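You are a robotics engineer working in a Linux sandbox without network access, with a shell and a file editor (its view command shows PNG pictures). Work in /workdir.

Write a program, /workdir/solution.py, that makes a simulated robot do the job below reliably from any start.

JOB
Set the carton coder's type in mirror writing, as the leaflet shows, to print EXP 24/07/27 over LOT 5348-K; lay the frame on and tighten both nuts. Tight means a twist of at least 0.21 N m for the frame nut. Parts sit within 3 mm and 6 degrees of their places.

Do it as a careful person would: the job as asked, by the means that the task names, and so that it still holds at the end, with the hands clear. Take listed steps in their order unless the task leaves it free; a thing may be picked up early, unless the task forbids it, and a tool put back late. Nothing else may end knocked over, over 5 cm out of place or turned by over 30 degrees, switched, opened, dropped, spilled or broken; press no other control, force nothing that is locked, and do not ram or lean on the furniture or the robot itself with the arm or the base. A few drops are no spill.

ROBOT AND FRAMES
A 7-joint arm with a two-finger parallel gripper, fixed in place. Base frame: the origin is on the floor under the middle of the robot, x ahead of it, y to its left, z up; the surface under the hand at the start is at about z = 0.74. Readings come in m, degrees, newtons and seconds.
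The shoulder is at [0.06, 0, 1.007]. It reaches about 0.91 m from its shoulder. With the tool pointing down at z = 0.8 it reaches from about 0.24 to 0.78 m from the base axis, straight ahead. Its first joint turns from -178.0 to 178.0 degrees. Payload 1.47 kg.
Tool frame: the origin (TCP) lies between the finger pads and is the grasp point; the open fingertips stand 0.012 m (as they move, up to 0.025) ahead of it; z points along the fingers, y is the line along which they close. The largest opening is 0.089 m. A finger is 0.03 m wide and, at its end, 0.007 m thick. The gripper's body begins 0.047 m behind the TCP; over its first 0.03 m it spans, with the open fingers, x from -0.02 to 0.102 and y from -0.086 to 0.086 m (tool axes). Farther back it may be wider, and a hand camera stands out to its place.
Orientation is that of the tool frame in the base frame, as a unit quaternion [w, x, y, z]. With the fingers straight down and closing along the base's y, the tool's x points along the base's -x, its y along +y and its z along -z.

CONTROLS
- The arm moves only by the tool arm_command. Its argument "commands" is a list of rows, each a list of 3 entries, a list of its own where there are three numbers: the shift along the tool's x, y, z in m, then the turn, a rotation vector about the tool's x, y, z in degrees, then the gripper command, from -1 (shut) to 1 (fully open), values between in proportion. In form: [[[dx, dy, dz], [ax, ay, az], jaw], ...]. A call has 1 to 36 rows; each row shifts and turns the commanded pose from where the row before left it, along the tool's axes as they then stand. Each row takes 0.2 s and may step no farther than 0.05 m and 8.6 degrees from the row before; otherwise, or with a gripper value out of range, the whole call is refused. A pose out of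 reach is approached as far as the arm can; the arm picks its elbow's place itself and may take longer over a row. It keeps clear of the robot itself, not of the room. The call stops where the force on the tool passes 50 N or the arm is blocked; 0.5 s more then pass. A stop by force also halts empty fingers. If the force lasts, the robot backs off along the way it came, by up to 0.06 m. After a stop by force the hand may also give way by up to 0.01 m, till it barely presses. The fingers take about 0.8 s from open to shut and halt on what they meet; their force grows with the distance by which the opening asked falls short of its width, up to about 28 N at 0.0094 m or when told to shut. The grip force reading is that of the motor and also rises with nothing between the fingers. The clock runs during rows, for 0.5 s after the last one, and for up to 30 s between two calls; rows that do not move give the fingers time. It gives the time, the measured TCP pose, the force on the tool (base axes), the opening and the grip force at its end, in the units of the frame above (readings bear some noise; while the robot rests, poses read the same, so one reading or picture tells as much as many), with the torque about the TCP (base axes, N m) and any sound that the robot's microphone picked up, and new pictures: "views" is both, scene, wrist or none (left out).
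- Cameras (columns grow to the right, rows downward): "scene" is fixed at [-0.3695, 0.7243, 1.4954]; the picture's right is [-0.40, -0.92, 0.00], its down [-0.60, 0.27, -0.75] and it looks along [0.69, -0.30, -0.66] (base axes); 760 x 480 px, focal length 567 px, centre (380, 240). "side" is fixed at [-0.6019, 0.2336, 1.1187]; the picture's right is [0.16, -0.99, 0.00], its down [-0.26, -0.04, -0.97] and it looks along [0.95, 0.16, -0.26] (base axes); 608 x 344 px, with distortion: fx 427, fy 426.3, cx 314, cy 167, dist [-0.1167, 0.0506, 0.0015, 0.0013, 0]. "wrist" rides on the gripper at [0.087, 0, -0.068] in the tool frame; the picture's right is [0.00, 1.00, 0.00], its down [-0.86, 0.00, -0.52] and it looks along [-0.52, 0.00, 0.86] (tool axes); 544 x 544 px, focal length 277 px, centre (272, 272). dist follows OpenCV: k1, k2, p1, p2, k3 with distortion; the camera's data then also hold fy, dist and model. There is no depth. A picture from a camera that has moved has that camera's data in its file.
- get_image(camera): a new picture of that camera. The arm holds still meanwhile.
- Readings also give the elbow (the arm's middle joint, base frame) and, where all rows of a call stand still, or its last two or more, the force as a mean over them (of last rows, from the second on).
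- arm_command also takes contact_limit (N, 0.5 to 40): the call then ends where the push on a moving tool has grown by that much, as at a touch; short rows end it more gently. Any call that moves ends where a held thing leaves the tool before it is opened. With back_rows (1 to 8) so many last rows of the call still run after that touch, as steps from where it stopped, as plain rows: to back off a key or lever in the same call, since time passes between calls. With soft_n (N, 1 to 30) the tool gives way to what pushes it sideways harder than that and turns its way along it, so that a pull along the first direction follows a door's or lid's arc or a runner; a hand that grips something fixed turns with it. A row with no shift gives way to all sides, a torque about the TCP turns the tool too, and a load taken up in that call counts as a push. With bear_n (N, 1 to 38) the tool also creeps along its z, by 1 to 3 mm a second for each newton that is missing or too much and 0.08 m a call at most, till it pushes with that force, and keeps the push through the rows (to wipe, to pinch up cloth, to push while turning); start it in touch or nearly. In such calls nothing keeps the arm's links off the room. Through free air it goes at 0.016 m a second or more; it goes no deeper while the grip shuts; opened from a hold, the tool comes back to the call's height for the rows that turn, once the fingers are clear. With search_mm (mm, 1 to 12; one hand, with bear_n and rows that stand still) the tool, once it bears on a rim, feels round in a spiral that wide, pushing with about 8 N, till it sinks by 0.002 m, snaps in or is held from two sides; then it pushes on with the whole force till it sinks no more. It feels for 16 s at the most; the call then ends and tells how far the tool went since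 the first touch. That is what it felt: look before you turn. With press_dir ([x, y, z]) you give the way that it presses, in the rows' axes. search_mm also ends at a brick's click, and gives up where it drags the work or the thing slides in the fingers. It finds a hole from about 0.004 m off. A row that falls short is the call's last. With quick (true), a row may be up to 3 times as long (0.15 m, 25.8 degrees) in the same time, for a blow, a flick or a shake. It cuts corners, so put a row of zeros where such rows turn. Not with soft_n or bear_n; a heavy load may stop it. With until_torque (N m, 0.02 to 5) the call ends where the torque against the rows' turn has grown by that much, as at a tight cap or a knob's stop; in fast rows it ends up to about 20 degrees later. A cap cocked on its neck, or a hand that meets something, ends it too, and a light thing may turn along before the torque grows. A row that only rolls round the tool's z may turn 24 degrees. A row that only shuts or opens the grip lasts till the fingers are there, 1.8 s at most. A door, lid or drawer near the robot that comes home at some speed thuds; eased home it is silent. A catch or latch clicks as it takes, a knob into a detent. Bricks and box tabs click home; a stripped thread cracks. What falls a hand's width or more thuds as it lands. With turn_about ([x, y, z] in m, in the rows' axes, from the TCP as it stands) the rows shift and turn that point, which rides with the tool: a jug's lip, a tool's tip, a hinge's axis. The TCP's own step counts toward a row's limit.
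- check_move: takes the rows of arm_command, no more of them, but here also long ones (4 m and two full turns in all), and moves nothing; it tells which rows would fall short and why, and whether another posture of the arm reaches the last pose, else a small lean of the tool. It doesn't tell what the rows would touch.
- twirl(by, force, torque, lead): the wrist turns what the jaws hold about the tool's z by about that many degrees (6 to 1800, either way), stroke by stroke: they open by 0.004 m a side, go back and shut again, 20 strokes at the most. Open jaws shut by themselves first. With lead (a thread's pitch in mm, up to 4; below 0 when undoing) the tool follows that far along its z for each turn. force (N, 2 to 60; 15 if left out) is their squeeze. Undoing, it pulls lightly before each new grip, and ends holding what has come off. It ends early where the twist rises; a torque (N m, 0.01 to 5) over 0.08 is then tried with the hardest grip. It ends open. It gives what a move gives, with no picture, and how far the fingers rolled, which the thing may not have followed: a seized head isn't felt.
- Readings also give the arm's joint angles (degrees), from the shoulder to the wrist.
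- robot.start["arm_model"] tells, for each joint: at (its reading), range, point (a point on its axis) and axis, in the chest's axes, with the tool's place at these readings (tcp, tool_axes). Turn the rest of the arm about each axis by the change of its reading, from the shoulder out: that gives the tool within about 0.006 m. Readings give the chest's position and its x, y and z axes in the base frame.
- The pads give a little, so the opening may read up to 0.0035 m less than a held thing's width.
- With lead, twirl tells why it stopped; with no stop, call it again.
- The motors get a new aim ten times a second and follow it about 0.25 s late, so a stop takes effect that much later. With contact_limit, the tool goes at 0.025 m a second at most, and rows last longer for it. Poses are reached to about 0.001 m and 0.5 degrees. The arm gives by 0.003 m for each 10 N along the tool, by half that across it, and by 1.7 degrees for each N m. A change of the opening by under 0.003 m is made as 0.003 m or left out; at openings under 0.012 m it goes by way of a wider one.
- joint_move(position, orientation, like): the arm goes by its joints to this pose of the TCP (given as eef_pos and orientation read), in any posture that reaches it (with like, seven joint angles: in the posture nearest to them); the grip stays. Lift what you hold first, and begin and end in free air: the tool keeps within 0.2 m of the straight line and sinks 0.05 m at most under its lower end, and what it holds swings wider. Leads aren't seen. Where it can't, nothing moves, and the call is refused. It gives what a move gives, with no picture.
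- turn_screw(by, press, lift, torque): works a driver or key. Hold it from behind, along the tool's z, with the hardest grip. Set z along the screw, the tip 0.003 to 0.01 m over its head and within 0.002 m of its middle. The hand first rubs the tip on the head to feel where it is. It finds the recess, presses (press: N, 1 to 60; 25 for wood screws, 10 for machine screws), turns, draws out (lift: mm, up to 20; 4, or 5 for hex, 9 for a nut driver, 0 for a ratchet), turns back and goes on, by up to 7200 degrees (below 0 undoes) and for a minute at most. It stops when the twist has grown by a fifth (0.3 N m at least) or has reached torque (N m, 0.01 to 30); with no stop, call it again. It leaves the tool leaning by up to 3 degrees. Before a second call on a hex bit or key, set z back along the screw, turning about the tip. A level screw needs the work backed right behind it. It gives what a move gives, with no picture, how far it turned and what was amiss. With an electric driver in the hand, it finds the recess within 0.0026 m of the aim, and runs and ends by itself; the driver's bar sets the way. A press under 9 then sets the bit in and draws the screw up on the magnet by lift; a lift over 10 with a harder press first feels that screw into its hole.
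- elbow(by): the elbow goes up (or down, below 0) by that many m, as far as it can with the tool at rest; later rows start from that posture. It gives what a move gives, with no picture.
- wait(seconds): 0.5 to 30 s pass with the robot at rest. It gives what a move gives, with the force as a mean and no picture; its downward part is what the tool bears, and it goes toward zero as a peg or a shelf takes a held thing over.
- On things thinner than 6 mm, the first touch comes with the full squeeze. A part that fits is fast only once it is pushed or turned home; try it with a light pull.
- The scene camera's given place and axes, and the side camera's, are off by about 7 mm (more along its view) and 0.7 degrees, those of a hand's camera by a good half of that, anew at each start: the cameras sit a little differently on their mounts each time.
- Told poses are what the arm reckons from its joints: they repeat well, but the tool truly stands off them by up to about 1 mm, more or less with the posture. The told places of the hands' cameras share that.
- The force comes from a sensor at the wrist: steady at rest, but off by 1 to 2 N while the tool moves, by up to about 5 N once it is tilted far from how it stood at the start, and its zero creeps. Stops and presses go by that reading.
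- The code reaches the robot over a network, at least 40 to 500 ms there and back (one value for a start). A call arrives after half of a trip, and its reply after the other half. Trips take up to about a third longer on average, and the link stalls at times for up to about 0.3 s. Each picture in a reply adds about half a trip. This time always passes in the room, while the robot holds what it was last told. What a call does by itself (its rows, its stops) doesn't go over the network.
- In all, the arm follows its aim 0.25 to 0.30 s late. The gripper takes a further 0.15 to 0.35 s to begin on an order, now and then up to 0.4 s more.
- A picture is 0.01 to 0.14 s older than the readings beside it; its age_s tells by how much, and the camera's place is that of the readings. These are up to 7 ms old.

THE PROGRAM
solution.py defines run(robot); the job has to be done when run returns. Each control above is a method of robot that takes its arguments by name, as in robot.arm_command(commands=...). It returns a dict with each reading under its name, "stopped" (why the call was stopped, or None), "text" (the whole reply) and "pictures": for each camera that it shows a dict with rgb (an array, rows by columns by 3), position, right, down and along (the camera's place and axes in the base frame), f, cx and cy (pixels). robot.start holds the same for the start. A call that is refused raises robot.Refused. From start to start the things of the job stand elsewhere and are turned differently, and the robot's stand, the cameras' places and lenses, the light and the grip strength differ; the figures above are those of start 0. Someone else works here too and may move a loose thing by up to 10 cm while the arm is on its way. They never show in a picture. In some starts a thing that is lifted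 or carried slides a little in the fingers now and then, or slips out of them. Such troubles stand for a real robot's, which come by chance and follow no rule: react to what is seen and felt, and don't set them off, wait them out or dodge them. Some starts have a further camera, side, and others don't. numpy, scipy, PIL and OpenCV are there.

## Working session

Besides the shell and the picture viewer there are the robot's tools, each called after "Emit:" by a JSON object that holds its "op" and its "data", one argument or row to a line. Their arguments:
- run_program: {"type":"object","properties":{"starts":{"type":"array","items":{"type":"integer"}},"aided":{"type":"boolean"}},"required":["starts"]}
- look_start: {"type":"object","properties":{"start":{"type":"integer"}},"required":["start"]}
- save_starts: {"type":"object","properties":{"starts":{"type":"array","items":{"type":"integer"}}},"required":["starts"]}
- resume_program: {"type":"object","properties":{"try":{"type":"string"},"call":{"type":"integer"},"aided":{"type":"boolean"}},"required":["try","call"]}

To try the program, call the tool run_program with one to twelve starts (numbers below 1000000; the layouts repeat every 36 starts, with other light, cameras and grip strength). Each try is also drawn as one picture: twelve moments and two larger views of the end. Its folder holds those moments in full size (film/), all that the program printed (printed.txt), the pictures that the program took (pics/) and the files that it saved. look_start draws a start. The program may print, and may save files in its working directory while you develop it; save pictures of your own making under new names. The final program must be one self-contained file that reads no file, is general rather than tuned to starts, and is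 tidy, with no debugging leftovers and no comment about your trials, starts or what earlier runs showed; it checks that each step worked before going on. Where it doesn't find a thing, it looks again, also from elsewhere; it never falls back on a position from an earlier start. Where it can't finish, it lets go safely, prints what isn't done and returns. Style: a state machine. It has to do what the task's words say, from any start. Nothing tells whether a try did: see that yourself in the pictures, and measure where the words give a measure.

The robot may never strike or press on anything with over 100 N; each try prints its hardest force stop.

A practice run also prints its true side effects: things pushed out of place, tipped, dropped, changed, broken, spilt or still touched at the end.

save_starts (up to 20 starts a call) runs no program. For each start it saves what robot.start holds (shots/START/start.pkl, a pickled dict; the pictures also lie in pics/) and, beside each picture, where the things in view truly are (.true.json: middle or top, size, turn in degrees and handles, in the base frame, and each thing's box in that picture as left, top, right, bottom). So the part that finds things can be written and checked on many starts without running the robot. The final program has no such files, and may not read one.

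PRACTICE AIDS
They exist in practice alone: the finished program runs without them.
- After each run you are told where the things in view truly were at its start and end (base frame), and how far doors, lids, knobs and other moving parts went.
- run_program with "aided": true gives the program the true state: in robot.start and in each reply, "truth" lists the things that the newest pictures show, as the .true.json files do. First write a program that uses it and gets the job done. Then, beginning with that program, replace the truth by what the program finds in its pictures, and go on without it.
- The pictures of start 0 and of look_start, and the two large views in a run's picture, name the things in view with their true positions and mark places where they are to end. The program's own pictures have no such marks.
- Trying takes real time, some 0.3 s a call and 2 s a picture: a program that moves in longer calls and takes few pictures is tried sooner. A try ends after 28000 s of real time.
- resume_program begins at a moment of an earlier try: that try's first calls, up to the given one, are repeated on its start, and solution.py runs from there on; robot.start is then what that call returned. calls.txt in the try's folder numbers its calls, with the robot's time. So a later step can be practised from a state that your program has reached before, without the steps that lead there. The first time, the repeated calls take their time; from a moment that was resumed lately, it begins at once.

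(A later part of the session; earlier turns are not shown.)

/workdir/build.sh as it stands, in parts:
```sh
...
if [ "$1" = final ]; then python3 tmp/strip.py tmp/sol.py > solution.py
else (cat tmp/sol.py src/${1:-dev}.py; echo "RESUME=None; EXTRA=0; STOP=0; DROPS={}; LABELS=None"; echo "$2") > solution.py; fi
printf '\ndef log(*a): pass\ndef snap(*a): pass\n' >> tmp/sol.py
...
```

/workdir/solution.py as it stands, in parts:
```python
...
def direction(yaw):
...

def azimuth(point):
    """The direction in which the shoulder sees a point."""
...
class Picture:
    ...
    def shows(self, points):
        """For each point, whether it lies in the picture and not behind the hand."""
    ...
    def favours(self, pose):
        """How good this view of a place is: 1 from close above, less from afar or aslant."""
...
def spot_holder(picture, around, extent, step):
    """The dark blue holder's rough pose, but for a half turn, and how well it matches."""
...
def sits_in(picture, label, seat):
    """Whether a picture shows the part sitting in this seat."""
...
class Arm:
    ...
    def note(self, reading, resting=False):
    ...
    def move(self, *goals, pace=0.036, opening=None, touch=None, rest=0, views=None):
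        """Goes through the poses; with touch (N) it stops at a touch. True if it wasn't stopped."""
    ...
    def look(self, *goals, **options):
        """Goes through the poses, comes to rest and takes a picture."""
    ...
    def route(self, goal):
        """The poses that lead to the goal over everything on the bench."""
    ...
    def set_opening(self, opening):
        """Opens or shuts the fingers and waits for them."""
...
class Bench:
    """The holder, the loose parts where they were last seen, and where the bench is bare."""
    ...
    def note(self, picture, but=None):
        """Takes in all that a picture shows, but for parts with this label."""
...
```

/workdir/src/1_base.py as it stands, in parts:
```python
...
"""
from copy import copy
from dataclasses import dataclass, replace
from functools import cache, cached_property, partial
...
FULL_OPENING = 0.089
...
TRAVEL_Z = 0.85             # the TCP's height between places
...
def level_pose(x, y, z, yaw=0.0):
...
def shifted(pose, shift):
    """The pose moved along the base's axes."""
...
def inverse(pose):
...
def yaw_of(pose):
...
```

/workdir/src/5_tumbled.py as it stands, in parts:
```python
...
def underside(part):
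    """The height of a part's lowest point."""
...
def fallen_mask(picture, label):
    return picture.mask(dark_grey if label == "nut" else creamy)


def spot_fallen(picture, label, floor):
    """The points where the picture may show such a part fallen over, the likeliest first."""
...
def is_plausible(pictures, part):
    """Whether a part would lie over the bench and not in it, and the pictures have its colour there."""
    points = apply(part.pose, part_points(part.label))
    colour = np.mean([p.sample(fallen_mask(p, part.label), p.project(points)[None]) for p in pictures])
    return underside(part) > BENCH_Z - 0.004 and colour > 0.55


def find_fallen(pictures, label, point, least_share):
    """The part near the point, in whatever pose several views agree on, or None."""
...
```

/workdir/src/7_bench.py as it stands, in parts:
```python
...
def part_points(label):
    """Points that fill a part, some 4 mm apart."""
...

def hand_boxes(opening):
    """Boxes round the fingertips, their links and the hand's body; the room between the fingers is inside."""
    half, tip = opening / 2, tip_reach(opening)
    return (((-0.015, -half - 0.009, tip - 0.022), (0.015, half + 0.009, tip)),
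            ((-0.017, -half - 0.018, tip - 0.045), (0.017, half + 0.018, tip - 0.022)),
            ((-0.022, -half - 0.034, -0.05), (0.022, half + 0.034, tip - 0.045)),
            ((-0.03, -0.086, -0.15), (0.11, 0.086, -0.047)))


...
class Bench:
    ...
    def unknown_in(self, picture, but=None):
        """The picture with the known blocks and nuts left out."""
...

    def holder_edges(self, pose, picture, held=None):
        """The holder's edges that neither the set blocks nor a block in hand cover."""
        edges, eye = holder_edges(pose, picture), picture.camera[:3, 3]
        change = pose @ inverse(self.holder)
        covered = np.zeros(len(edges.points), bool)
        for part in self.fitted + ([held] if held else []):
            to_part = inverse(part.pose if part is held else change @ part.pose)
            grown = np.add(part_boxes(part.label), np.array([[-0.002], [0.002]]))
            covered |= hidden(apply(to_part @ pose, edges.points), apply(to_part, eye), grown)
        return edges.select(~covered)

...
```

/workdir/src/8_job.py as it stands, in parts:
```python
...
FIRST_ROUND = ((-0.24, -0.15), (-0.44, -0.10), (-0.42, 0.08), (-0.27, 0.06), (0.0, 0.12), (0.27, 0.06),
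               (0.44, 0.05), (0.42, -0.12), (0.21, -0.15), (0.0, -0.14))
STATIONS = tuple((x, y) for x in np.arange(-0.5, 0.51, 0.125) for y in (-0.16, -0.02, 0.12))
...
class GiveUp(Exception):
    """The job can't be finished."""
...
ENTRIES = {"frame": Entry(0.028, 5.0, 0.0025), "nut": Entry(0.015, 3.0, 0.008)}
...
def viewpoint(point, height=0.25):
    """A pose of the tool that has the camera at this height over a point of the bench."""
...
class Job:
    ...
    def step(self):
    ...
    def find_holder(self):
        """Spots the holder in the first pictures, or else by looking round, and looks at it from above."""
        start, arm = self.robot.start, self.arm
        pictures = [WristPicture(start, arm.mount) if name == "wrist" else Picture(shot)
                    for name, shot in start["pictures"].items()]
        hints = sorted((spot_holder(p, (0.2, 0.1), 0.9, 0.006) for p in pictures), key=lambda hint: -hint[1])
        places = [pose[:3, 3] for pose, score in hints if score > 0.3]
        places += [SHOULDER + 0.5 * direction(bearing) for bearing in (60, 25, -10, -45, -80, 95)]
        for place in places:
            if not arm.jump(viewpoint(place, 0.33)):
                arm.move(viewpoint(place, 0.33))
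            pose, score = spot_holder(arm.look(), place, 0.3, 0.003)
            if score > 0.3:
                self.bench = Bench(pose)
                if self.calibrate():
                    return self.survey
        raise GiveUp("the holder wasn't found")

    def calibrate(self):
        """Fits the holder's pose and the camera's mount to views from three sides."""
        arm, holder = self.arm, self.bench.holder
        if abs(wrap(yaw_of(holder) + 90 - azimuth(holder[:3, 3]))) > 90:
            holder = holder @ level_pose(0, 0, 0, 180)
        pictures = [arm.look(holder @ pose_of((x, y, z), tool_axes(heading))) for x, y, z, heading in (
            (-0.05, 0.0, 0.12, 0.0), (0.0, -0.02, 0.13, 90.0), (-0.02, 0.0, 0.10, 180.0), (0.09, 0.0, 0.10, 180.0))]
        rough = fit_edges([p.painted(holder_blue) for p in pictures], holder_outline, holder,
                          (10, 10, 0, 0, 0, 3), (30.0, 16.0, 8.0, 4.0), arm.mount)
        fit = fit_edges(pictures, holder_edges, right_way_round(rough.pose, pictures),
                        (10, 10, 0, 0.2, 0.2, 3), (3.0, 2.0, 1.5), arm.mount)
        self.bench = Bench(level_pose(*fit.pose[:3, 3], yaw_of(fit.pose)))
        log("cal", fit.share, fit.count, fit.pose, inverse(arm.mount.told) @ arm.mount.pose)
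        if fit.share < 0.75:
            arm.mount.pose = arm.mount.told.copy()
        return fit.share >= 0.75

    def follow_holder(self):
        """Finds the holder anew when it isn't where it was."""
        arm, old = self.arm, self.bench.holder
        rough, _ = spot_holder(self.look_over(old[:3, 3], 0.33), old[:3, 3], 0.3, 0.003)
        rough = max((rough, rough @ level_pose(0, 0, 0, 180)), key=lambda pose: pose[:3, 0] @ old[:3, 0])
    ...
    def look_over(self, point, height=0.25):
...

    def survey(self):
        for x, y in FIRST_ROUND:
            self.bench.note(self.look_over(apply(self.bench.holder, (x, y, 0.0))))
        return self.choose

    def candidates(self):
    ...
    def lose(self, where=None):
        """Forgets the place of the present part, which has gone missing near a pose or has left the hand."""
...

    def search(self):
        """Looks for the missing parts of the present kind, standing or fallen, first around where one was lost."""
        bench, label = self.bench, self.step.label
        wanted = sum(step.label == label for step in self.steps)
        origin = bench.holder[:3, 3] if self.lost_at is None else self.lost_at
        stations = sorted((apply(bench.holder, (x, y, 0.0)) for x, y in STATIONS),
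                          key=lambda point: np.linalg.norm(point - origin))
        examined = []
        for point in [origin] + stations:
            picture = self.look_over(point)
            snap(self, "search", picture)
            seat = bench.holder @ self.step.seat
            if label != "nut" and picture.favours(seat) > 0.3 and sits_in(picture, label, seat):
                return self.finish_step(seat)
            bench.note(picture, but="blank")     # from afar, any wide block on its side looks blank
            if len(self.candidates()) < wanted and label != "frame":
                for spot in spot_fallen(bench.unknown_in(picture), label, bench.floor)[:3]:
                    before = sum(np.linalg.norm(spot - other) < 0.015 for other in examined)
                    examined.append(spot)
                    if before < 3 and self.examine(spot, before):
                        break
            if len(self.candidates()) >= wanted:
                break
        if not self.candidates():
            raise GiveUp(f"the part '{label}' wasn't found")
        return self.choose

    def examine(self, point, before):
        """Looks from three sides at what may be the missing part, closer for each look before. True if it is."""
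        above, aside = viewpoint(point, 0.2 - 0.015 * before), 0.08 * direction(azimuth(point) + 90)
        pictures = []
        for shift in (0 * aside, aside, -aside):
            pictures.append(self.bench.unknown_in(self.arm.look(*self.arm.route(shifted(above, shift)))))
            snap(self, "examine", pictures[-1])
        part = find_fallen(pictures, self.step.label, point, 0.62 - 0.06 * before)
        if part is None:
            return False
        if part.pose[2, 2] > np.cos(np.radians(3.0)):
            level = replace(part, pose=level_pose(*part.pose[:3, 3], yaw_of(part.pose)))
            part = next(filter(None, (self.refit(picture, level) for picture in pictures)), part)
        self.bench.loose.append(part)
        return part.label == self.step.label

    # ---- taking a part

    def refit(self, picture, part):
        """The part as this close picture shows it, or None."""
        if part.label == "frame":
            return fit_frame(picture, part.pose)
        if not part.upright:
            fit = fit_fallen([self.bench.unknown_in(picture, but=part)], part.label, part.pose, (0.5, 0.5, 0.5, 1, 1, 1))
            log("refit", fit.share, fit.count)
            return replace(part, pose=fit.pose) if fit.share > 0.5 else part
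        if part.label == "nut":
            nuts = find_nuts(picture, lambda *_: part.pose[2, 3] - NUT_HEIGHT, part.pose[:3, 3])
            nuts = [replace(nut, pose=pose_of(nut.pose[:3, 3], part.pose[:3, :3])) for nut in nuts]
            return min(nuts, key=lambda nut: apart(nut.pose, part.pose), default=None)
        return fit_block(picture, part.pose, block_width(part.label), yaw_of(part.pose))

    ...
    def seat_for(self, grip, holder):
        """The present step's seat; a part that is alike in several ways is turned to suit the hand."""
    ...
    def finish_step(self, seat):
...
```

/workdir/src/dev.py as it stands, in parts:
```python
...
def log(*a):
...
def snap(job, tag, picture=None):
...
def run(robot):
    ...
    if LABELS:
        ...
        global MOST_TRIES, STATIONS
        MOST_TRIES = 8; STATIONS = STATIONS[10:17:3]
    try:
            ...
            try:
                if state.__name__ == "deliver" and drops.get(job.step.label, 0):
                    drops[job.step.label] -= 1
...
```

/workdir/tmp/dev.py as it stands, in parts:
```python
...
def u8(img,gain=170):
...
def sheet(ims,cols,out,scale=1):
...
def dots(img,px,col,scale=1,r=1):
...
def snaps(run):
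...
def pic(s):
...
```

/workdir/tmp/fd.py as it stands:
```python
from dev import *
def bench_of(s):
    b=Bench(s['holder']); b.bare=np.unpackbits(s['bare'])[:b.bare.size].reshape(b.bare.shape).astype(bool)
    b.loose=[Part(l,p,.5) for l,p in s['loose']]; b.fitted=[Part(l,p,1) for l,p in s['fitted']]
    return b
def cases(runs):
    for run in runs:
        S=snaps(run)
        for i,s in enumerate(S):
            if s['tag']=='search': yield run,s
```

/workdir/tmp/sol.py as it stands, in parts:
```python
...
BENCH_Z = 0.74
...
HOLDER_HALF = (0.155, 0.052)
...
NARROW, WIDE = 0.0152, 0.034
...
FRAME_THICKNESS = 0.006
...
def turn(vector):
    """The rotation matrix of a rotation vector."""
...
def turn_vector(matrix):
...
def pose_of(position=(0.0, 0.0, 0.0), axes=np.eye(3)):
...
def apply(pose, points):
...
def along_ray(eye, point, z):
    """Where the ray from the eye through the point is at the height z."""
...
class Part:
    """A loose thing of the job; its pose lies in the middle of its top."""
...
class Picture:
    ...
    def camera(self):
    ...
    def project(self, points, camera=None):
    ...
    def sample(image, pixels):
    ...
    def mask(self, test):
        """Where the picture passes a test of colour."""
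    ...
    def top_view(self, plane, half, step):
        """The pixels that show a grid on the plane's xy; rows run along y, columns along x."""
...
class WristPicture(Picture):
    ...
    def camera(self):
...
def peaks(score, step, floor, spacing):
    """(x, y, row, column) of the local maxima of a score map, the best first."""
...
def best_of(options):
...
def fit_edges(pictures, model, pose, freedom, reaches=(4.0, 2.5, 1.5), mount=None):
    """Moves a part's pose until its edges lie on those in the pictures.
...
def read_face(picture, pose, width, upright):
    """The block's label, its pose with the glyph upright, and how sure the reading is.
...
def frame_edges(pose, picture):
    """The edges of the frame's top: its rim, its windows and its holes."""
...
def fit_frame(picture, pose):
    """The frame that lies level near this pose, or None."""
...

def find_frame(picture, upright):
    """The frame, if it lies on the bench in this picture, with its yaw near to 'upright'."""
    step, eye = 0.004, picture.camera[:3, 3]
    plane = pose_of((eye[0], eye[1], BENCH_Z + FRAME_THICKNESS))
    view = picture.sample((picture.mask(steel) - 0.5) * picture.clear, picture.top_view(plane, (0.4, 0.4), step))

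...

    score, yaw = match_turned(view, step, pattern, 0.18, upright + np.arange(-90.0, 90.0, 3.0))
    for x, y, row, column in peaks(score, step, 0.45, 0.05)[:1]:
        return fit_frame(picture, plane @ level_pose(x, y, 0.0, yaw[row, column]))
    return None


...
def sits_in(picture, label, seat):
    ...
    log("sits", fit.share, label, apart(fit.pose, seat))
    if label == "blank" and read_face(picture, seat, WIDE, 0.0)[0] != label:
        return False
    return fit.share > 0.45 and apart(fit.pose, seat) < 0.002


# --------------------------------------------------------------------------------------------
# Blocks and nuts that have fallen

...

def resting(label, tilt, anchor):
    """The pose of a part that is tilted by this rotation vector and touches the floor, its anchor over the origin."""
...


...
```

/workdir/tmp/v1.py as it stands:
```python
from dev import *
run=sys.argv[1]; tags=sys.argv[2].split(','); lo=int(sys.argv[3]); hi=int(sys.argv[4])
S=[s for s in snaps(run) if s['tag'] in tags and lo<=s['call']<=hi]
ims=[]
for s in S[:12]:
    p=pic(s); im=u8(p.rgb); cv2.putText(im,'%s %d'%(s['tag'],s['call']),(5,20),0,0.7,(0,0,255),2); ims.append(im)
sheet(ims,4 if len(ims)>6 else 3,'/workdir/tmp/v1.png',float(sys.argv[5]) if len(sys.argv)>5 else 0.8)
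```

View /workdir/tmp/v1.png

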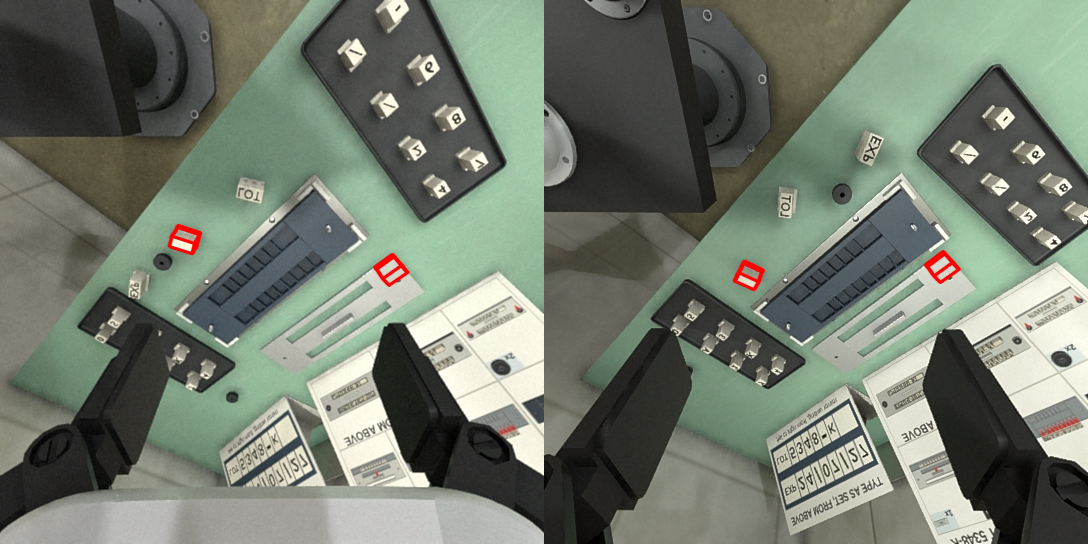

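```bash
cd /workdir && python3 - <<'E'
p='src/8_job.py'; s=open(p).read()
s=s.replace('''            pose, score = spot_holder(arm.look(), place, 0.3, 0.003)
            if score > 0.3:
                self.bench = Bench(pose)
                if self.calibrate():
                    return self.survey
''','''            overview = arm.look()
            pose, score = spot_holder(overview, place, 0.3, 0.003)
            if score > 0.3:
                self.bench = Bench(pose)
                if self.calibrate():
                    self.bench.note(overview, but="blank")
                    return self.survey
''')
s=s.replace('''        self.bench = Bench(level_pose(*fit.pose[:3, 3], yaw_of(fit.pose)))
        log("cal", fit.share, fit.count, fit.pose, inverse(arm.mount.told) @ arm.mount.pose)
        if fit.share < 0.75:
            arm.mount.pose = arm.mount.told.copy()
        return fit.share >= 0.75
''','''        log("cal", fit.share, fit.count, fit.pose, inverse(arm.mount.told) @ arm.mount.pose)
        if fit.share < 0.75:
            arm.mount.pose = arm.mount.told.copy()
            return False
        self.bench = Bench(level_pose(*fit.pose[:3, 3], yaw_of(fit.pose)))
        for picture in pictures:
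            self.bench.note(picture)
        return True
''')
s=s.replace('''        """Fits the holder's pose and the camera's mount to views from three sides."""''','''        """Fits the holder's pose and the camera's mount to views from three sides. True if they fit."""''')
s=s.replace('''    def survey(self):
        for x, y in FIRST_ROUND:
            self.bench.note''','''    def missing(self):
        """How many parts of each kind are still needed and haven't been found."""
        return Counter(step.label for step in self.steps) - Counter(part.label for part in self.bench.loose)

    def survey(self):
        """Looks over the bench, and goes on from further places while a part is missing."""
        for count, (x, y) in enumerate(FIRST_ROUND + STATIONS):
            if count >= len(FIRST_ROUND) and not self.missing():
                break
            self.bench.note''')
s=s.replace('''        wanted = sum(step.label == label for step in self.steps)
''','')
s=s.replace('''if len(self.candidates()) < wanted and label != "frame":''','''if label in self.missing() and label != "frame":''')
s=s.replace('''            if len(self.candidates()) >= wanted:
''','''            if label not in self.missing():
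''')
open(p,'w').write(s)
p='src/1_base.py'; s=open(p).read()
s=s.replace("from copy import copy\n","from collections import Counter\nfrom copy import copy\n")
open(p,'w').write(s)
p='src/dev.py'; s=open(p).read()
s=s.replace('''                if state.__name__ == "deliver" and drops.get(job.step.label, 0):''','''                if state.__name__ == "deliver" and job.step.label == "frame" and drops.get("frame"):
                    f, dx = drops["frame"].pop(0); arm = job.arm; goal = job.seat_for(job.grip, job.bench.holder) @ job.grip.hold; goal[2, 3] = TRAVEL_Z
                    goal = shifted(goal, job.bench.holder[:3, 1] * f + job.bench.holder[:3, 0] * dx)
                    arm.move(goal); arm.set_opening(FULL_OPENING); log("NOTE drop frame", f, dx)
                    state = job.lose(goal)
                    if LOOK:
                        for a in (0, 1, -1): snap(job, "frame", arm.look(*arm.route(shifted(viewpoint(goal[:3, 3], 0.25), a * 0.08 * job.bench.holder[:3, 0]))))
                        break
                elif state.__name__ == "deliver" and drops.get(job.step.label, 0):''')
open(p,'w').write(s)
E
sed -i 's/LABELS=None"/LABELS=None; LOOK=0"/' build.sh
grep -h "== choose frame" runs/029_start69/log.txt runs/029_start64/log.txt runs/029_start71/log.txt; ./build.sh dev "RESUME=('029_start69',$(grep -h '== choose frame' runs/029_start69/log.txt | sed 's/\[\([0-9]*\)\].*/\1/')); DROPS={'frame':[(0.09,0.005)]}; LOOK=1"; tail -1 solution.py
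```

```text
[261] == choose frame clock 498 real 502
[286] == choose frame clock 531 real 534
[308] == choose frame clock 550 real 551
2200 solution.py
RESUME=('029_start69',261); DROPS={'frame':[(0.09,0.005)]}; LOOK=1
```

Emit:
{"op": "resume_program", "data": {
  "try": "029_start69",
  "call": 261
}}

```text
start 69: the program ran to its end; ended at 521 s after 12 calls; force stops 0; side effects: none; picture: runs/030_start69/film.png
truly, at the start (base frame, m): expiry word type block middle [0.384, 0.187, 0.757], turned -18.0 degrees; figure two type block middle [0.581, 0.196, 0.761], turned -44.0 degrees; figure four type block middle [0.591, 0.279, 0.761], turned -44.0 degrees; slash type block middle [0.128, 0.544, 0.761], turned -46.0 degrees; figure nought type block middle [0.489, 0.101, 0.761], turned -44.0 degrees; figure seven type block middle [0.189, 0.671, 0.761], turned -46.0 degrees; slash type block middle [0.08, 0.498, 0.761], turned -46.0 degrees; figure two type block middle [0.176, 0.589, 0.761], turned -46.0 degrees; figure seven type block middle [0.627, 0.244, 0.761], turned -44.0 degrees; lot word type block middle [0.23, 0.38, 0.757], turned -103.0 degrees; figure five type block middle [0.453, 0.136, 0.761], turned -44.0 degrees; figure three type block middle [0.499, 0.183, 0.761], turned -44.0 degrees; figure four type block middle [0.223, 0.635, 0.761], turned -46.0 degrees; figure eight type block middle [0.141, 0.626, 0.761], turned -46.0 degrees; dash type block middle [0.046, 0.535, 0.761], turned -46.0 degrees; letter k type block middle [0.545, 0.231, 0.761], turned -44.0 degrees
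truly, at the end (base frame, m): expiry word type block middle [0.45, 0.364, 0.769], turned -45.0 degrees; figure two type block middle [0.349, 0.465, 0.769], turned -46.0 degrees; figure four type block middle [0.417, 0.398, 0.769], turned -45.0 degrees; slash type block middle [0.403, 0.412, 0.769], turned -45.0 degrees; figure nought type block middle [0.39, 0.424, 0.769], turned -45.0 degrees; figure seven type block middle [0.336, 0.479, 0.769], turned -45.0 degrees; slash type block middle [0.363, 0.451, 0.769], turned -45.0 degrees; figure two type block middle [0.43, 0.384, 0.769], turned -45.0 degrees; figure seven type block middle [0.376, 0.438, 0.769], turned -45.0 degrees; lot word type block middle [0.407, 0.322, 0.769], turned -45.0 degrees; figure five type block middle [0.388, 0.342, 0.769], turned -45.0 degrees; figure three type block middle [0.374, 0.355, 0.769], turned -45.0 degrees; figure four type block middle [0.361, 0.369, 0.769], turned -45.0 degrees; figure eight type block middle [0.347, 0.383, 0.769], turned -45.0 degrees; dash type block middle [0.334, 0.396, 0.769], turned -45.0 degrees; letter k type block middle [0.32, 0.41, 0.769], turned -45.0 degrees
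left 3 real 350
```

```bash
cd /workdir/tmp && tail -5 ../runs/030_start69/log.txt | cut -c1-200; python3 v1.py 030_start69 frame 0 999 1.0; cat ../src/3_holder.py
```

```text
[263] approach frame<481.5 533.4 746.1|0.00 0.00 -45.11> t0.45 frame<481.8 533.0 746.2|0.00 0.00 -45.14> t0.58 grip(h90 l0 z20 o86 D) None [48.5, 52.1, 5.6, 64.4, -4.9, 63.7, 8.9]
[263] == take frame clock 502 real 334
[266] shut 0.0700 0.0700 <0.1 0.2 0.3|0.00 0.00 0.20>
[270] NOTE drop frame 0.0900 0.0050
[270] LOST <443.0 456.8 850.0|166.44 68.54 0.00>


# --------------------------------------------------------------------------------------------
# The holder

def holder_blue(picture):
    blue = (picture.blue - picture.red > 0.12) & (picture.blue > -0.02) & (picture.bright < 1.0)
    return cv2.medianBlur(blue.astype(np.uint8), 5)


def spot_holder(picture, around, extent, step):
    """The dark blue holder's rough pose, but for a half turn, and how well it matches."""
    plane = pose_of((around[0], around[1], BENCH_Z + HOLDER_HEIGHT))
    pixels = picture.top_view(plane, (extent, extent), step)
    view = picture.sample((picture.mask(holder_blue) - 0.4) * picture.clear, pixels)

    def pattern(points):
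        inside = in_rectangle(points, HOLDER_HALF, step)
        return contrast(inside, in_rectangle(points, np.add(HOLDER_HALF, 0.02), step) - inside)

    score, yaw = match_turned(view, step, pattern, 0.19, np.arange(0.0, 180.0, 800 * step))
    x, y, row, column = peaks(score, step, -np.inf, 0.05)[0]
    return plane @ level_pose(x, y, 0.0, yaw[row, column]), float(score[row, column])


def divider(x, y):
    return Edges.line((x, y - 0.011, 0), (x, y + 0.011, 0), (1, 0, 0), CREST)


def holder_edges(pose, picture):
    """The edges of the holder's top that can be told apart from this side."""
    eye = apply(inverse(pose), picture.camera[:3, 3])
    hx, hy = HOLDER_HALF
    rim, inner = [], []
    for s in (-1, 1):
        rim += [Edges.line((-hx + 0.004, s * hy, 0), (hx - 0.004, s * hy, 0), (0, s, 0), BRIGHTER, 0.004),
                Edges.line((s * hx, -hy + 0.004, 0), (s * hx, hy - 0.004, 0), (s, 0, 0), BRIGHTER)]
        inner += [Edges.line((-0.092, s * 0.0157, 0), (0.092, s * 0.0157, 0), (0, s, 0), DARKER, 0.004),
                  Edges.line((-0.092, s * 0.0443, 0), (0.092, s * 0.0443, 0), (0, -s, 0), DARKER, 0.004)]
        inner += [Edges.line((e * 0.0945, s * 0.018, 0), (e * 0.0945, s * 0.042, 0), (-e, 0, 0), DARKER)
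                  for e in (-1, 1)]
    rim = Edges.join(rim)
    facing = ((eye - rim.points) * rim.outward).sum(axis=1) / eye[2]
    rim.kind[facing > 0] = DARKER
    crests = Edges.join([divider(i * POCKET_PITCH, y) for y, first in ((ROW_Y, -4), (-ROW_Y, -3))
                         for i in range(first, 4)])
    return Edges.join([rim.select((facing < 0) | (facing > 0.2)), Edges.join(inner),
                       crests.select(abs(crests.points[:, 0] - eye[0]) < 0.4 * eye[2])])


def holder_outline(pose, picture):
    """The holder's silhouette: its top's edge, or its foot's on the sides that face the camera."""
    eye = apply(inverse(pose), picture.camera[:3, 3])
    hx, hy = HOLDER_HALF
    sides = []
    for s in (-1, 1):
        z = -0.016 if s * eye[1] > hy else 0.0
        sides.append(Edges.line((-hx + 0.03, s * hy, z), (hx - 0.03, s * hy, z), (0, s, 0), DARKER, 0.006))
        z = -0.016 if s * eye[0] > hx else 0.0
        sides.append(Edges.line((s * hx, -hy + 0.02, z), (s * hx, hy - 0.02, z), (s, 0, 0), DARKER, 0.002))
    return Edges.join(sides)


def right_way_round(pose, pictures):
    """The holder's pose with y towards the row that has only one wide pocket."""
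    def ribbed(candidate):
        plane = candidate @ pose_of((-4 * POCKET_PITCH, ROW_Y, -0.002))
        total = 0.0
        for picture in pictures:
            pixels = picture.top_view(plane, (0.005, 0.009), 0.0005)
            if picture.sample(picture.clear, pixels).min() > 0.99:
                total += abs(np.diff(picture.sample(picture.grey, pixels).mean(axis=0), 2)).sum()
        return total
    return max((pose, pose @ level_pose(0, 0, 0, 180)), key=ribbed)
```

View /workdir/tmp/v1.png

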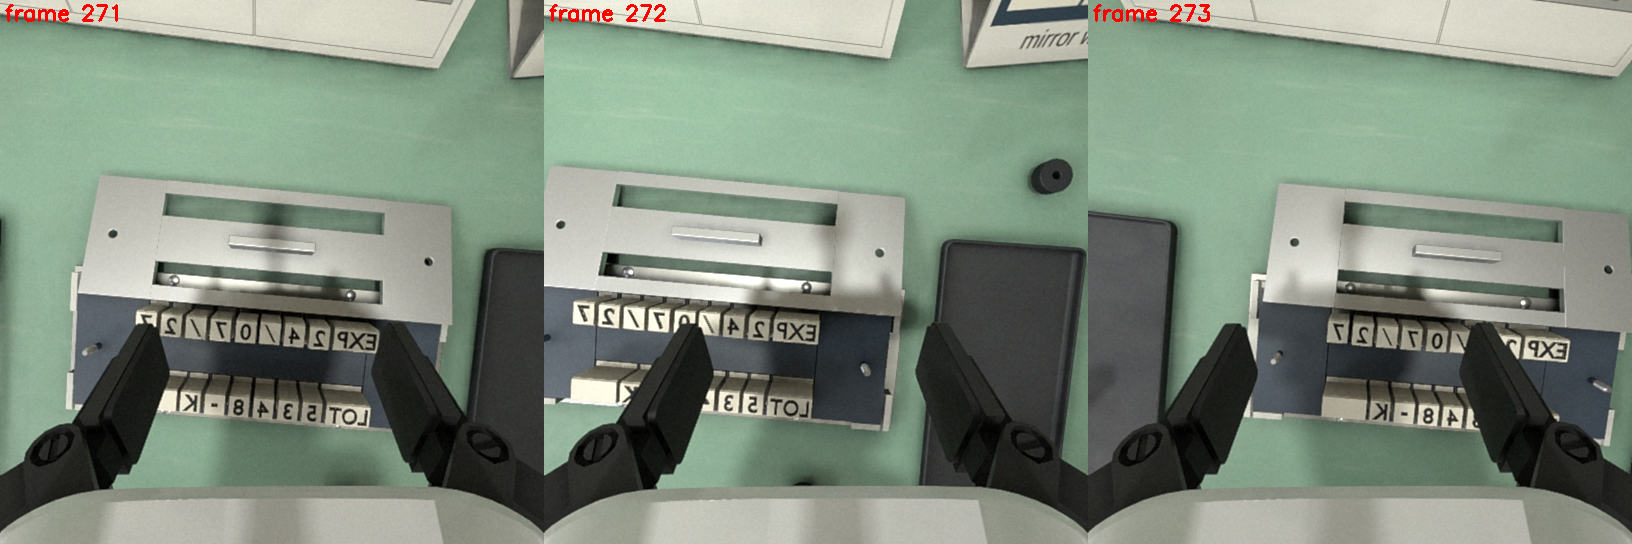

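```bash
cd /workdir && python3 - <<'E'
p='src/5_parts.py'; s=open(p).read()
s=s.replace('''def find_frame(picture, upright):
    """The frame, if it lies on the bench in this picture, with its yaw near to 'upright'."""
    step, eye = 0.004, picture.camera[:3, 3]
    plane = pose_of((eye[0], eye[1], BENCH_Z + FRAME_THICKNESS))
''','''def spot_frame(picture, height, upright):
    """The level pose at this height, its yaw near to 'upright', that looks most like the frame, and how much."""
    step, eye = 0.004, picture.camera[:3, 3]
    plane = pose_of((eye[0], eye[1], height))
''')
s=s.replace('''    for x, y, row, column in peaks(score, step, 0.45, 0.05)[:1]:
        return fit_frame(picture, plane @ level_pose(x, y, 0.0, yaw[row, column]))
    return None
''','''    x, y, row, column = peaks(score, step, -np.inf, 0.05)[0]
    return plane @ level_pose(x, y, 0.0, yaw[row, column]), float(score[row, column])


def find_frame(picture, upright):
    """The frame, if it lies on the bench in this picture."""
    pose, score = spot_frame(picture, BENCH_Z + FRAME_THICKNESS, upright)
    return fit_frame(picture, pose) if score > 0.45 else None
''')
s=s.replace('''    if label == "blank" and read_face(picture, seat, WIDE, 0.0)[0] != label:
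        return False
''','''    if label == "blank" and read_face(picture, seat, WIDE, 0.0)[0] != label:
        return False
    if label == "frame" and picture.sample(picture.mask(holder_blue), picture.top_view(seat, HOLDER_HALF, 0.004)).mean() > 0.15:
        return False
''')
open(p,'w').write(s)
p='src/5_tumbled.py'; s=open(p).read()
s=s.replace("# Blocks and nuts that have fallen","# Parts that have fallen")
s=s.replace('''def resting(label''','''def find_fallen_frame(pictures, upright):
    """The frame, in whatever pose several views agree on, or None."""
    spots = [spot_frame(picture, BENCH_Z + 0.03, upright) for picture in pictures]
    best, painted = best_of(spots)[0], [picture.painted(steel) for picture in pictures]
    eye = pictures[[pose is best for pose, _ in spots].index(True)].camera[:3, 3]
    starts = [pose_of(along_ray(eye, best[:3, 3], BENCH_Z + height), best[:3, :3] @ turn((tilt, 0, 0)))
              for height, tilt in product((0.015, 0.03, 0.05), (-30, -15, 0, 15, 30))]
    rough = [fit_edges(painted, frame_outline, pose, (8, 8, 8, 10, 3, 4), (14.0, 7.0, 3.0)) for pose in starts]
    fit = max((fit_edges(pictures, frame_edges, fit.pose, (3, 3, 3, 4, 2, 2), (4.0, 2.5, 1.5))
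               for fit in sorted(rough, key=lambda fit: -fit.share)[:4]), key=lambda fit: fit.share)
    log("fallenframe", fit.pose, fit.share, fit.count, [round(score, 2) for _, score in spots])
    return Part("frame", fit.pose, 0.0) if fit.share > 0.5 and fit.count > 200 else None


def resting(label''')
open(p,'w').write(s)
E
./build.sh dev "" >/dev/null; cd tmp; cat > t24.py <<'E'
from fd import *
import sol
sol.log=lambda *a: print(*[x for x in a if not isinstance(x,np.ndarray)])
ims=[]
for run in sys.argv[1].split(','):
    S=[s for s in snaps(run) if s['tag'] in('frame','examine') and s['label']=='frame']
    for i in range(0,len(S),3):
        if len(sys.argv)>2 and str(S[i+2]['call']) not in sys.argv[2].split(','): continue
        ps=[pic(s) for s in S[i:i+3]]; t=time.time(); h=S[i]['holder']
        f=find_fallen_frame(ps,yaw_of(h)); im=u8(ps[0].rgb)
        if f:
            rel=inverse(h)@f.pose; print(run,S[i+2]['call'],(rel[:3,3]*1e3).round(1),turn_vector(rel).round(1),'%.1fs'%(time.time()-t))
            dots(im,ps[0].project(apply(f.pose,frame_edges(f.pose,ps[0]).points)),(0,0,255))
        ims.append(im[60:480])
sheet(ims,3,'v1.png')
E
python3 t24.py 030_start69
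```

```text
fallenframe 0.9324090121317158 1076 [0.58, 0.52, 0.55]
030_start69 273 [ 4.8 96.1 -3.2] [-11.8   0.    0. ] 1.2s
```

```bash
cd /workdir && python3 - <<'E'
p='src/5_tumbled.py'; s=open(p).read()
s=s.replace('''    return picture.mask(dark_grey if label == "nut" else creamy)''','''    return picture.mask({"nut": dark_grey, "frame": steel}.get(label, creamy))''')
s=s.replace('''    colour = np.mean([p.sample(fallen_mask(p, part.label), p.project(points)[None]) for p in pictures])
    return underside(part) > BENCH_Z - 0.004 and colour > 0.55
''','''    colours = np.concatenate([p.sample(fallen_mask(p, part.label), p.project(points)[None])[0, p.shows(points)]
                              for p in pictures])
    return underside(part) > BENCH_Z - 0.004 and colours.sum() > 0.5 * len(colours)
''')
s=s.replace('''    spots = [spot_frame(picture, BENCH_Z + 0.03, upright) for picture in pictures]
    best, painted = best_of(spots)[0], [picture.painted(steel) for picture in pictures]
    eye = pictures[[pose is best for pose, _ in spots].index(True)].camera[:3, 3]
    starts = [pose_of(along_ray(eye, best[:3, 3], BENCH_Z + height), best[:3, :3] @ turn((tilt, 0, 0)))
              for height, tilt in product((0.015, 0.03, 0.05), (-30, -15, 0, 15, 30))]
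    rough = [fit_edges(painted, frame_outline, pose, (8, 8, 8, 10, 3, 4), (14.0, 7.0, 3.0)) for pose in starts]
''','''    painted = [picture.painted(steel) for picture in pictures]
    starts = [best_of(spot_frame(picture, BENCH_Z + height, upright) for picture in pictures)[0]
              for height in (0.015, 0.03, 0.05)]
    rough = [fit_edges(painted, frame_outline, pose @ pose_of(axes=turn((tilt, 0, 0))), (8, 8, 8, 10, 3, 4), (14.0, 7.0, 3.0))
             for pose, tilt in product(starts, (-30, -15, 0, 15, 30))]
''')
s=s.replace('''    log("fallenframe", fit.pose, fit.share, fit.count, [round(score, 2) for _, score in spots])
    return Part("frame", fit.pose, 0.0) if fit.share > 0.5 and fit.count > 200 else None
''','''    log("fallenframe", fit.pose, fit.share, fit.count)
    part = Part("frame", fit.pose, 0.0)
    return part if fit.share > 0.5 and fit.count > 200 and is_plausible(pictures, part) else None
''')
open(p,'w').write(s)

p='src/8_job.py'; s=open(p).read()
a=s.index('    def search(self):'); b=s.index('    # ---- taking a part')
s=s[:a]+'''    def search(self):
        """Looks for the missing parts of the present kind, standing or fallen, first around where one was lost."""
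        bench, label = self.bench, self.step.label
        seat = bench.holder @ self.step.seat
        origin = bench.holder[:3, 3] if self.lost_at is None else self.lost_at
        stations = sorted((apply(bench.holder, (x, y, 0.0)) for x, y in STATIONS),
                          key=lambda point: np.linalg.norm(point - origin))
        examined = []
        for point in [origin] + stations:
            picture = self.look_over(point)
            snap(self, "search", picture)
            if label not in ENTRIES and picture.favours(seat) > 0.3 and sits_in(picture, label, seat):
                return self.finish_step(seat)
            bench.note(picture, but="blank")     # from afar, any wide block on its side looks blank
            for spot in bench.suspects(picture, label) if label in self.missing() else ():
                before = sum(np.linalg.norm(spot - other) < 0.015 for other in examined)
                examined.append(spot)
                if before < 3 and self.examine(spot, before):
                    break
            if label not in self.missing():
                break
        if not self.candidates():
            raise GiveUp(f"the part '{label}' wasn't found")
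        if label == "frame" and misfit(self.candidates()[0], seat) < 0.003:
            bench.loose.remove(self.candidates()[0])
            return self.finish_step(seat)
        return self.choose

    def examine(self, point, before):
        """Looks from three sides at what may be the missing part, closer for each look before. True if it is."""
        label = self.step.label
        above = viewpoint(point, (0.25 if label == "frame" else 0.2) - 0.015 * before)
        aside = 0.08 * direction(azimuth(point) + 90)
        pictures = []
        for shift in (0 * aside, aside, -aside):
            pictures.append(self.arm.look(*self.arm.route(shifted(above, shift))))
            snap(self, "examine", pictures[-1])
        if label == "frame":
            part = find_fallen_frame(pictures, yaw_of(self.bench.holder))
        else:
            pictures = [self.bench.unknown_in(picture) for picture in pictures]
            part = find_fallen(pictures, label, point, 0.62 - 0.06 * before)
        if part is None:
            return False
        if label != "frame" and part.pose[2, 2] > np.cos(np.radians(3.0)):
            level = replace(part, pose=level_pose(*part.pose[:3, 3], yaw_of(part.pose)))
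            part = next(filter(None, (self.refit(picture, level) for picture in pictures)), part)
        self.bench.loose.append(part)
        return part.label == label

'''+s[b:]
s=s.replace('''            return fit_frame(picture, part.pose)
''','''            return fit_frame(picture, part.pose) or (None if part.trust else part)
''')
open(p,'w').write(s)

p='src/7_bench.py'; s=open(p).read()
s=s.replace('''    def holder_edges(self, pose, picture, held=None):''','''    def suspects(self, picture, label):
        """The points where a picture may show such a part fallen, the likeliest first."""
        if label == "frame":
            pose, score = spot_frame(picture, BENCH_Z + 0.03, yaw_of(self.holder))
            return [pose[:3, 3]] if score > 0.3 else []
        return spot_fallen(self.unknown_in(picture), label, self.floor)[:3]

    def holder_edges(self, pose, picture, held=None):''')
s=s.replace('''def hand_boxes(opening):''','''def misfit(part, pose):
    """How far a part is from a pose, where it is farthest."""
    points = part_points(part.label)
    return np.linalg.norm(apply(part.pose, points) - apply(pose, points), axis=1).max()


def hand_boxes(opening):''')
open(p,'w').write(s)
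E
./build.sh dev "RESUME=('029_start69',261); DROPS={'frame':[(0.09,0.005),(0.07,-0.01),(0.055,0.003),(0.035,0.01),(0.015,-0.005),(0.11,0.0),(0.061,0.0),(0.0,0.0)]}; STOP=2" && sed -i 's/MOST_TRIES = 8; STATIONS/MOST_TRIES = 8 if "frame" not in DROPS else 16; STATIONS/' src/dev.py solution.py && cd tmp && python3 t24.py 030_start69
```

```text
2243 solution.py
fallenframe 0.9324090121317158 1076
030_start69 273 [ 4.8 96.1 -3.2] [-11.8   0.    0. ] 2.0s
```

Emit:
{"op": "resume_program", "data": {
  "try": "029_start69",
  "call": 261
}}

```text
start 69: the program ran to its end; ended at 783 s after 160 calls; force stops 0; side effects: none; picture: runs/031_start69/film.png
truly, at the start (base frame, m): expiry word type block middle [0.384, 0.187, 0.757], turned -18.0 degrees; figure two type block middle [0.581, 0.196, 0.761], turned -44.0 degrees; figure four type block middle [0.591, 0.279, 0.761], turned -44.0 degrees; slash type block middle [0.128, 0.544, 0.761], turned -46.0 degrees; figure nought type block middle [0.489, 0.101, 0.761], turned -44.0 degrees; figure seven type block middle [0.189, 0.671, 0.761], turned -46.0 degrees; slash type block middle [0.08, 0.498, 0.761], turned -46.0 degrees; figure two type block middle [0.176, 0.589, 0.761], turned -46.0 degrees; figure seven type block middle [0.627, 0.244, 0.761], turned -44.0 degrees; lot word type block middle [0.23, 0.38, 0.757], turned -103.0 degrees; figure five type block middle [0.453, 0.136, 0.761], turned -44.0 degrees; figure three type block middle [0.499, 0.183, 0.761], turned -44.0 degrees; figure four type block middle [0.223, 0.635, 0.761], turned -46.0 degrees; figure eight type block middle [0.141, 0.626, 0.761], turned -46.0 degrees; dash type block middle [0.046, 0.535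, 0.761], turned -46.0 degrees; letter k type block middle [0.545, 0.231, 0.761], turned -44.0 degrees
truly, at the end (base frame, m): expiry word type block middle [0.451, 0.364, 0.769], turned -45.0 degrees; figure two type block middle [0.351, 0.465, 0.769], turned -45.0 degrees; figure four type block middle [0.418, 0.398, 0.769], turned -45.0 degrees; slash type block middle [0.404, 0.411, 0.769], turned -45.0 degrees; figure nought type block middle [0.391, 0.424, 0.769], turned -45.0 degrees; figure seven type block middle [0.336, 0.478, 0.769], turned -44.0 degrees; slash type block middle [0.364, 0.451, 0.769], turned -45.0 degrees; figure two type block middle [0.431, 0.384, 0.769], turned -46.0 degrees; figure seven type block middle [0.377, 0.437, 0.769], turned -45.0 degrees; lot word type block middle [0.408, 0.321, 0.769], turned -45.0 degrees; figure five type block middle [0.389, 0.342, 0.769], turned -45.0 degrees; figure three type block middle [0.375, 0.355, 0.769], turned -45.0 degrees; figure four type block middle [0.361, 0.369, 0.769], turned -45.0 degrees; figure eight type block middle [0.348, 0.382, 0.769], turned -44.0 degrees; dash type block middle [0.335, 0.396, 0.769], turned -45.0 degrees; letter k type block middle [0.321, 0.408, 0.769], turned -45.0 degrees
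Not finished: the part 'frame' wasn't found. Not in place: frame, nut, nut
left 3 real 293
```

```bash
cd /workdir && grep -vE "== |collar|\] sits" runs/031_start69/log.txt | sed -E 's/grip\((.*)\) None \[.*/\1/' | cut -c1-190 | head -70; cd tmp; python3 t24.py 031_start69 2>&1 | grep -v fallenframe | head -20
```

```text
[263] approach frame<481.5 533.4 746.1|0.00 0.00 -45.11> t0.45 frame<481.8 533.0 746.2|0.00 0.00 -45.14> t0.58 h90 l0 z20 o86 D
[266] shut 0.0700 0.0700 <-0.0 0.2 -0.1|0.00 0.00 0.20>
[270] NOTE drop frame 0.0900 0.0050
[270] LOST <442.9 456.7 850.0|166.44 68.53 0.00>
[275] fallenframe <447.3 458.3 757.1|-11.40 5.02 -45.03> 0.9239 1068
[277] approach frame<447.3 458.3 757.1|-11.40 5.02 -45.03> t0.00 frame<447.9 458.2 757.1|-11.41 5.01 -45.18> t0.51 h90 l10 z23 o86 D
[280] shut 0.0700 0.0700 <-0.1 -0.4 0.0|0.08 -0.10 -0.19>
[284] NOTE drop frame 0.0700 -0.0100
[284] LOST <417.4 452.4 850.0|-162.14 -67.42 -14.02>
[289] fallenframe <419.2 456.3 770.2|-27.12 10.98 -42.58> 0.8800 997
[291] approach frame<419.2 456.3 770.2|-27.12 10.98 -42.58> t0.00 frame<419.2 456.3 770.2|-27.12 10.98 -42.58> t0.00 h90 l28 z25 o86 D
[294] shut 0.0000 0.0700 <0.0 -0.6 0.1|0.09 0.05 0.05>
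[294] NOTE miss None 0.0000
[296] LOST <419.2 456.3 770.2|-27.12 10.98 -42.58>
[301] approach frame<464.0 505.3 745.9|0.00 0.00 -40.29> t0.43 frame<464.6 505.3 746.2|0.00 0.00 -40.26> t0.57 h90 l10 z23 o86 D
[304] shut 0.0700 0.0700 <-0.9 -0.2 0.2|-0.05 -0.14 0.36>
[308] NOTE drop frame 0.0550 0.0030
[308] LOST <415.4 432.1 850.0|-162.56 -66.66 -14.01>
[313] fallenframe <422.6 437.7 770.5|-26.89 12.35 -47.46> 0.8519 966
[316] approach frame<422.6 437.7 770.5|-26.89 12.35 -47.46> t0.00 frame<423.3 437.4 770.5|-26.92 12.32 -47.61> t0.49 h90 l20 z24 o86 D
[319] shut 0.0700 0.0700 <-0.0 -0.4 0.4|0.19 -0.22 0.07>
[323] NOTE drop frame 0.0350 0.0100
[323] LOST <406.2 412.8 850.0|-157.20 -64.99 -27.29>
[328] fallenframe <429.5 444.1 770.2|-26.84 12.55 -48.18> 0.8498 962
[331] approach frame<429.5 444.1 770.2|-26.84 12.55 -48.18> t0.00 frame<429.9 443.6 770.4|-26.86 12.52 -48.32> t0.50 h90 l20 z24 o86 D
[334] shut 0.0700 0.0700 <0.5 0.5 -1.3|0.11 0.40 -0.15>
[338] NOTE drop frame 0.0150 -0.0050
[338] LOST <381.3 409.3 850.0|-156.84 -65.16 -28.19>
[343] fallenframe <383.5 409.9 791.2|-0.03 0.28 -45.15> 0.9167 1002
[346] approach frame<383.5 409.9 791.2|-0.03 0.28 -45.15> t0.00 frame<383.3 409.7 791.6|-0.03 0.28 -45.18> t0.54 h90 l10 z23 o86 D
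[349] shut 0.0700 0.0700 <0.9 0.4 -0.3|0.05 0.30 -0.19>
[353] NOTE drop frame 0.1100 0.0000
[353] LOST <453.4 474.3 850.0|-161.98 -67.35 -14.59>
[358] fallenframe <454.5 476.0 754.1|-8.12 3.63 -45.86> 0.8852 1064
[361] approach frame<454.5 476.0 754.1|-8.12 3.63 -45.86> t0.00 frame<455.3 475.4 754.4|-8.13 3.62 -46.09> t0.53 h90 l0 z20 o86 D
[364] shut 0.0700 0.0700 <0.6 -0.3 -1.1|-0.10 0.27 0.01>
[368] NOTE drop frame 0.0610 0.0000
[368] LOST <419.3 440.3 850.0|-166.32 -68.79 -0.45>
[373] fallenframe <418.1 440.6 763.6|-17.84 7.37 -45.12> 0.8494 970
[376] approach frame<418.1 440.6 763.6|-17.84 7.37 -45.12> t0.00 frame<418.5 440.4 763.4|-17.84 7.36 -45.15> t0.46 h90 l10 z23 o86 D
[379] shut 0.0700 0.0700 <1.0 0.0 -0.8|-0.23 0.23 0.02>
[383] NOTE drop frame 0.0000 0.0000
[383] LOST <375.5 396.6 850.0|-162.36 -67.11 -14.67>
[388] fallenframe <375.8 397.0 775.6|-9.77 4.43 -44.83> 0.4765 537
[393] fallenframe <376.3 396.4 772.5|-6.97 4.72 -44.57> 0.4905 545
[398] fallenframe <381.1 390.6 767.7|1.34 3.73 -44.75> 0.5050 553
[401] approach frame<381.1 390.6 767.7|1.34 3.73 -44.75> t0.00 frame<381.1 390.6 767.7|1.34 3.73 -44.75> t0.00 h90 l10 z23 o86 D
[404] shut 0.0703 0.0700 <0.8 -7.4 -2.4|0.48 0.16 -0.47>
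[406]   + arm_command stopped in row 2: the held thing left the tool; the commanded pose is now the measured one
[406] LOST <382.4 387.6 850.2|-159.37 -65.41 -11.59>
[411] fallenframe <383.1 389.3 768.5|-1.40 6.69 -44.61> 0.4520 518
[416] fallenframe <377.6 396.4 772.3|-8.45 4.92 -44.26> 0.4959 545
[420] GIVEUP the part 'frame' wasn't found
031_start69 275 [ 7.  94.2 -2.9] [-12.1   0.3  -0.2] 1.7s
031_start69 289 [-11.4  72.9  10.2] [-28.6  -0.2   1.5] 1.9s
031_start69 313 [ 4.1 62.2 10.5] [-28.7   1.1  -3.4] 1.9s
031_start69 328 [ 4.5 71.5 10.2] [-28.7   1.3  -4.1] 2.0s
031_start69 343 [-3.9 14.8 31.2] [-0.1  0.2 -0.1] 1.8s
031_start69 358 [ -0.5 111.8  -5.9] [-8.7  0.2 -0.9] 1.7s
031_start69 373 [-1.1 61.   3.6] [-18.8  -0.   -0.5] 1.8s
031_start69 398 [ 8.2 -0.5  7.7] [-0.2  3.9  0.3] 1.9s
```

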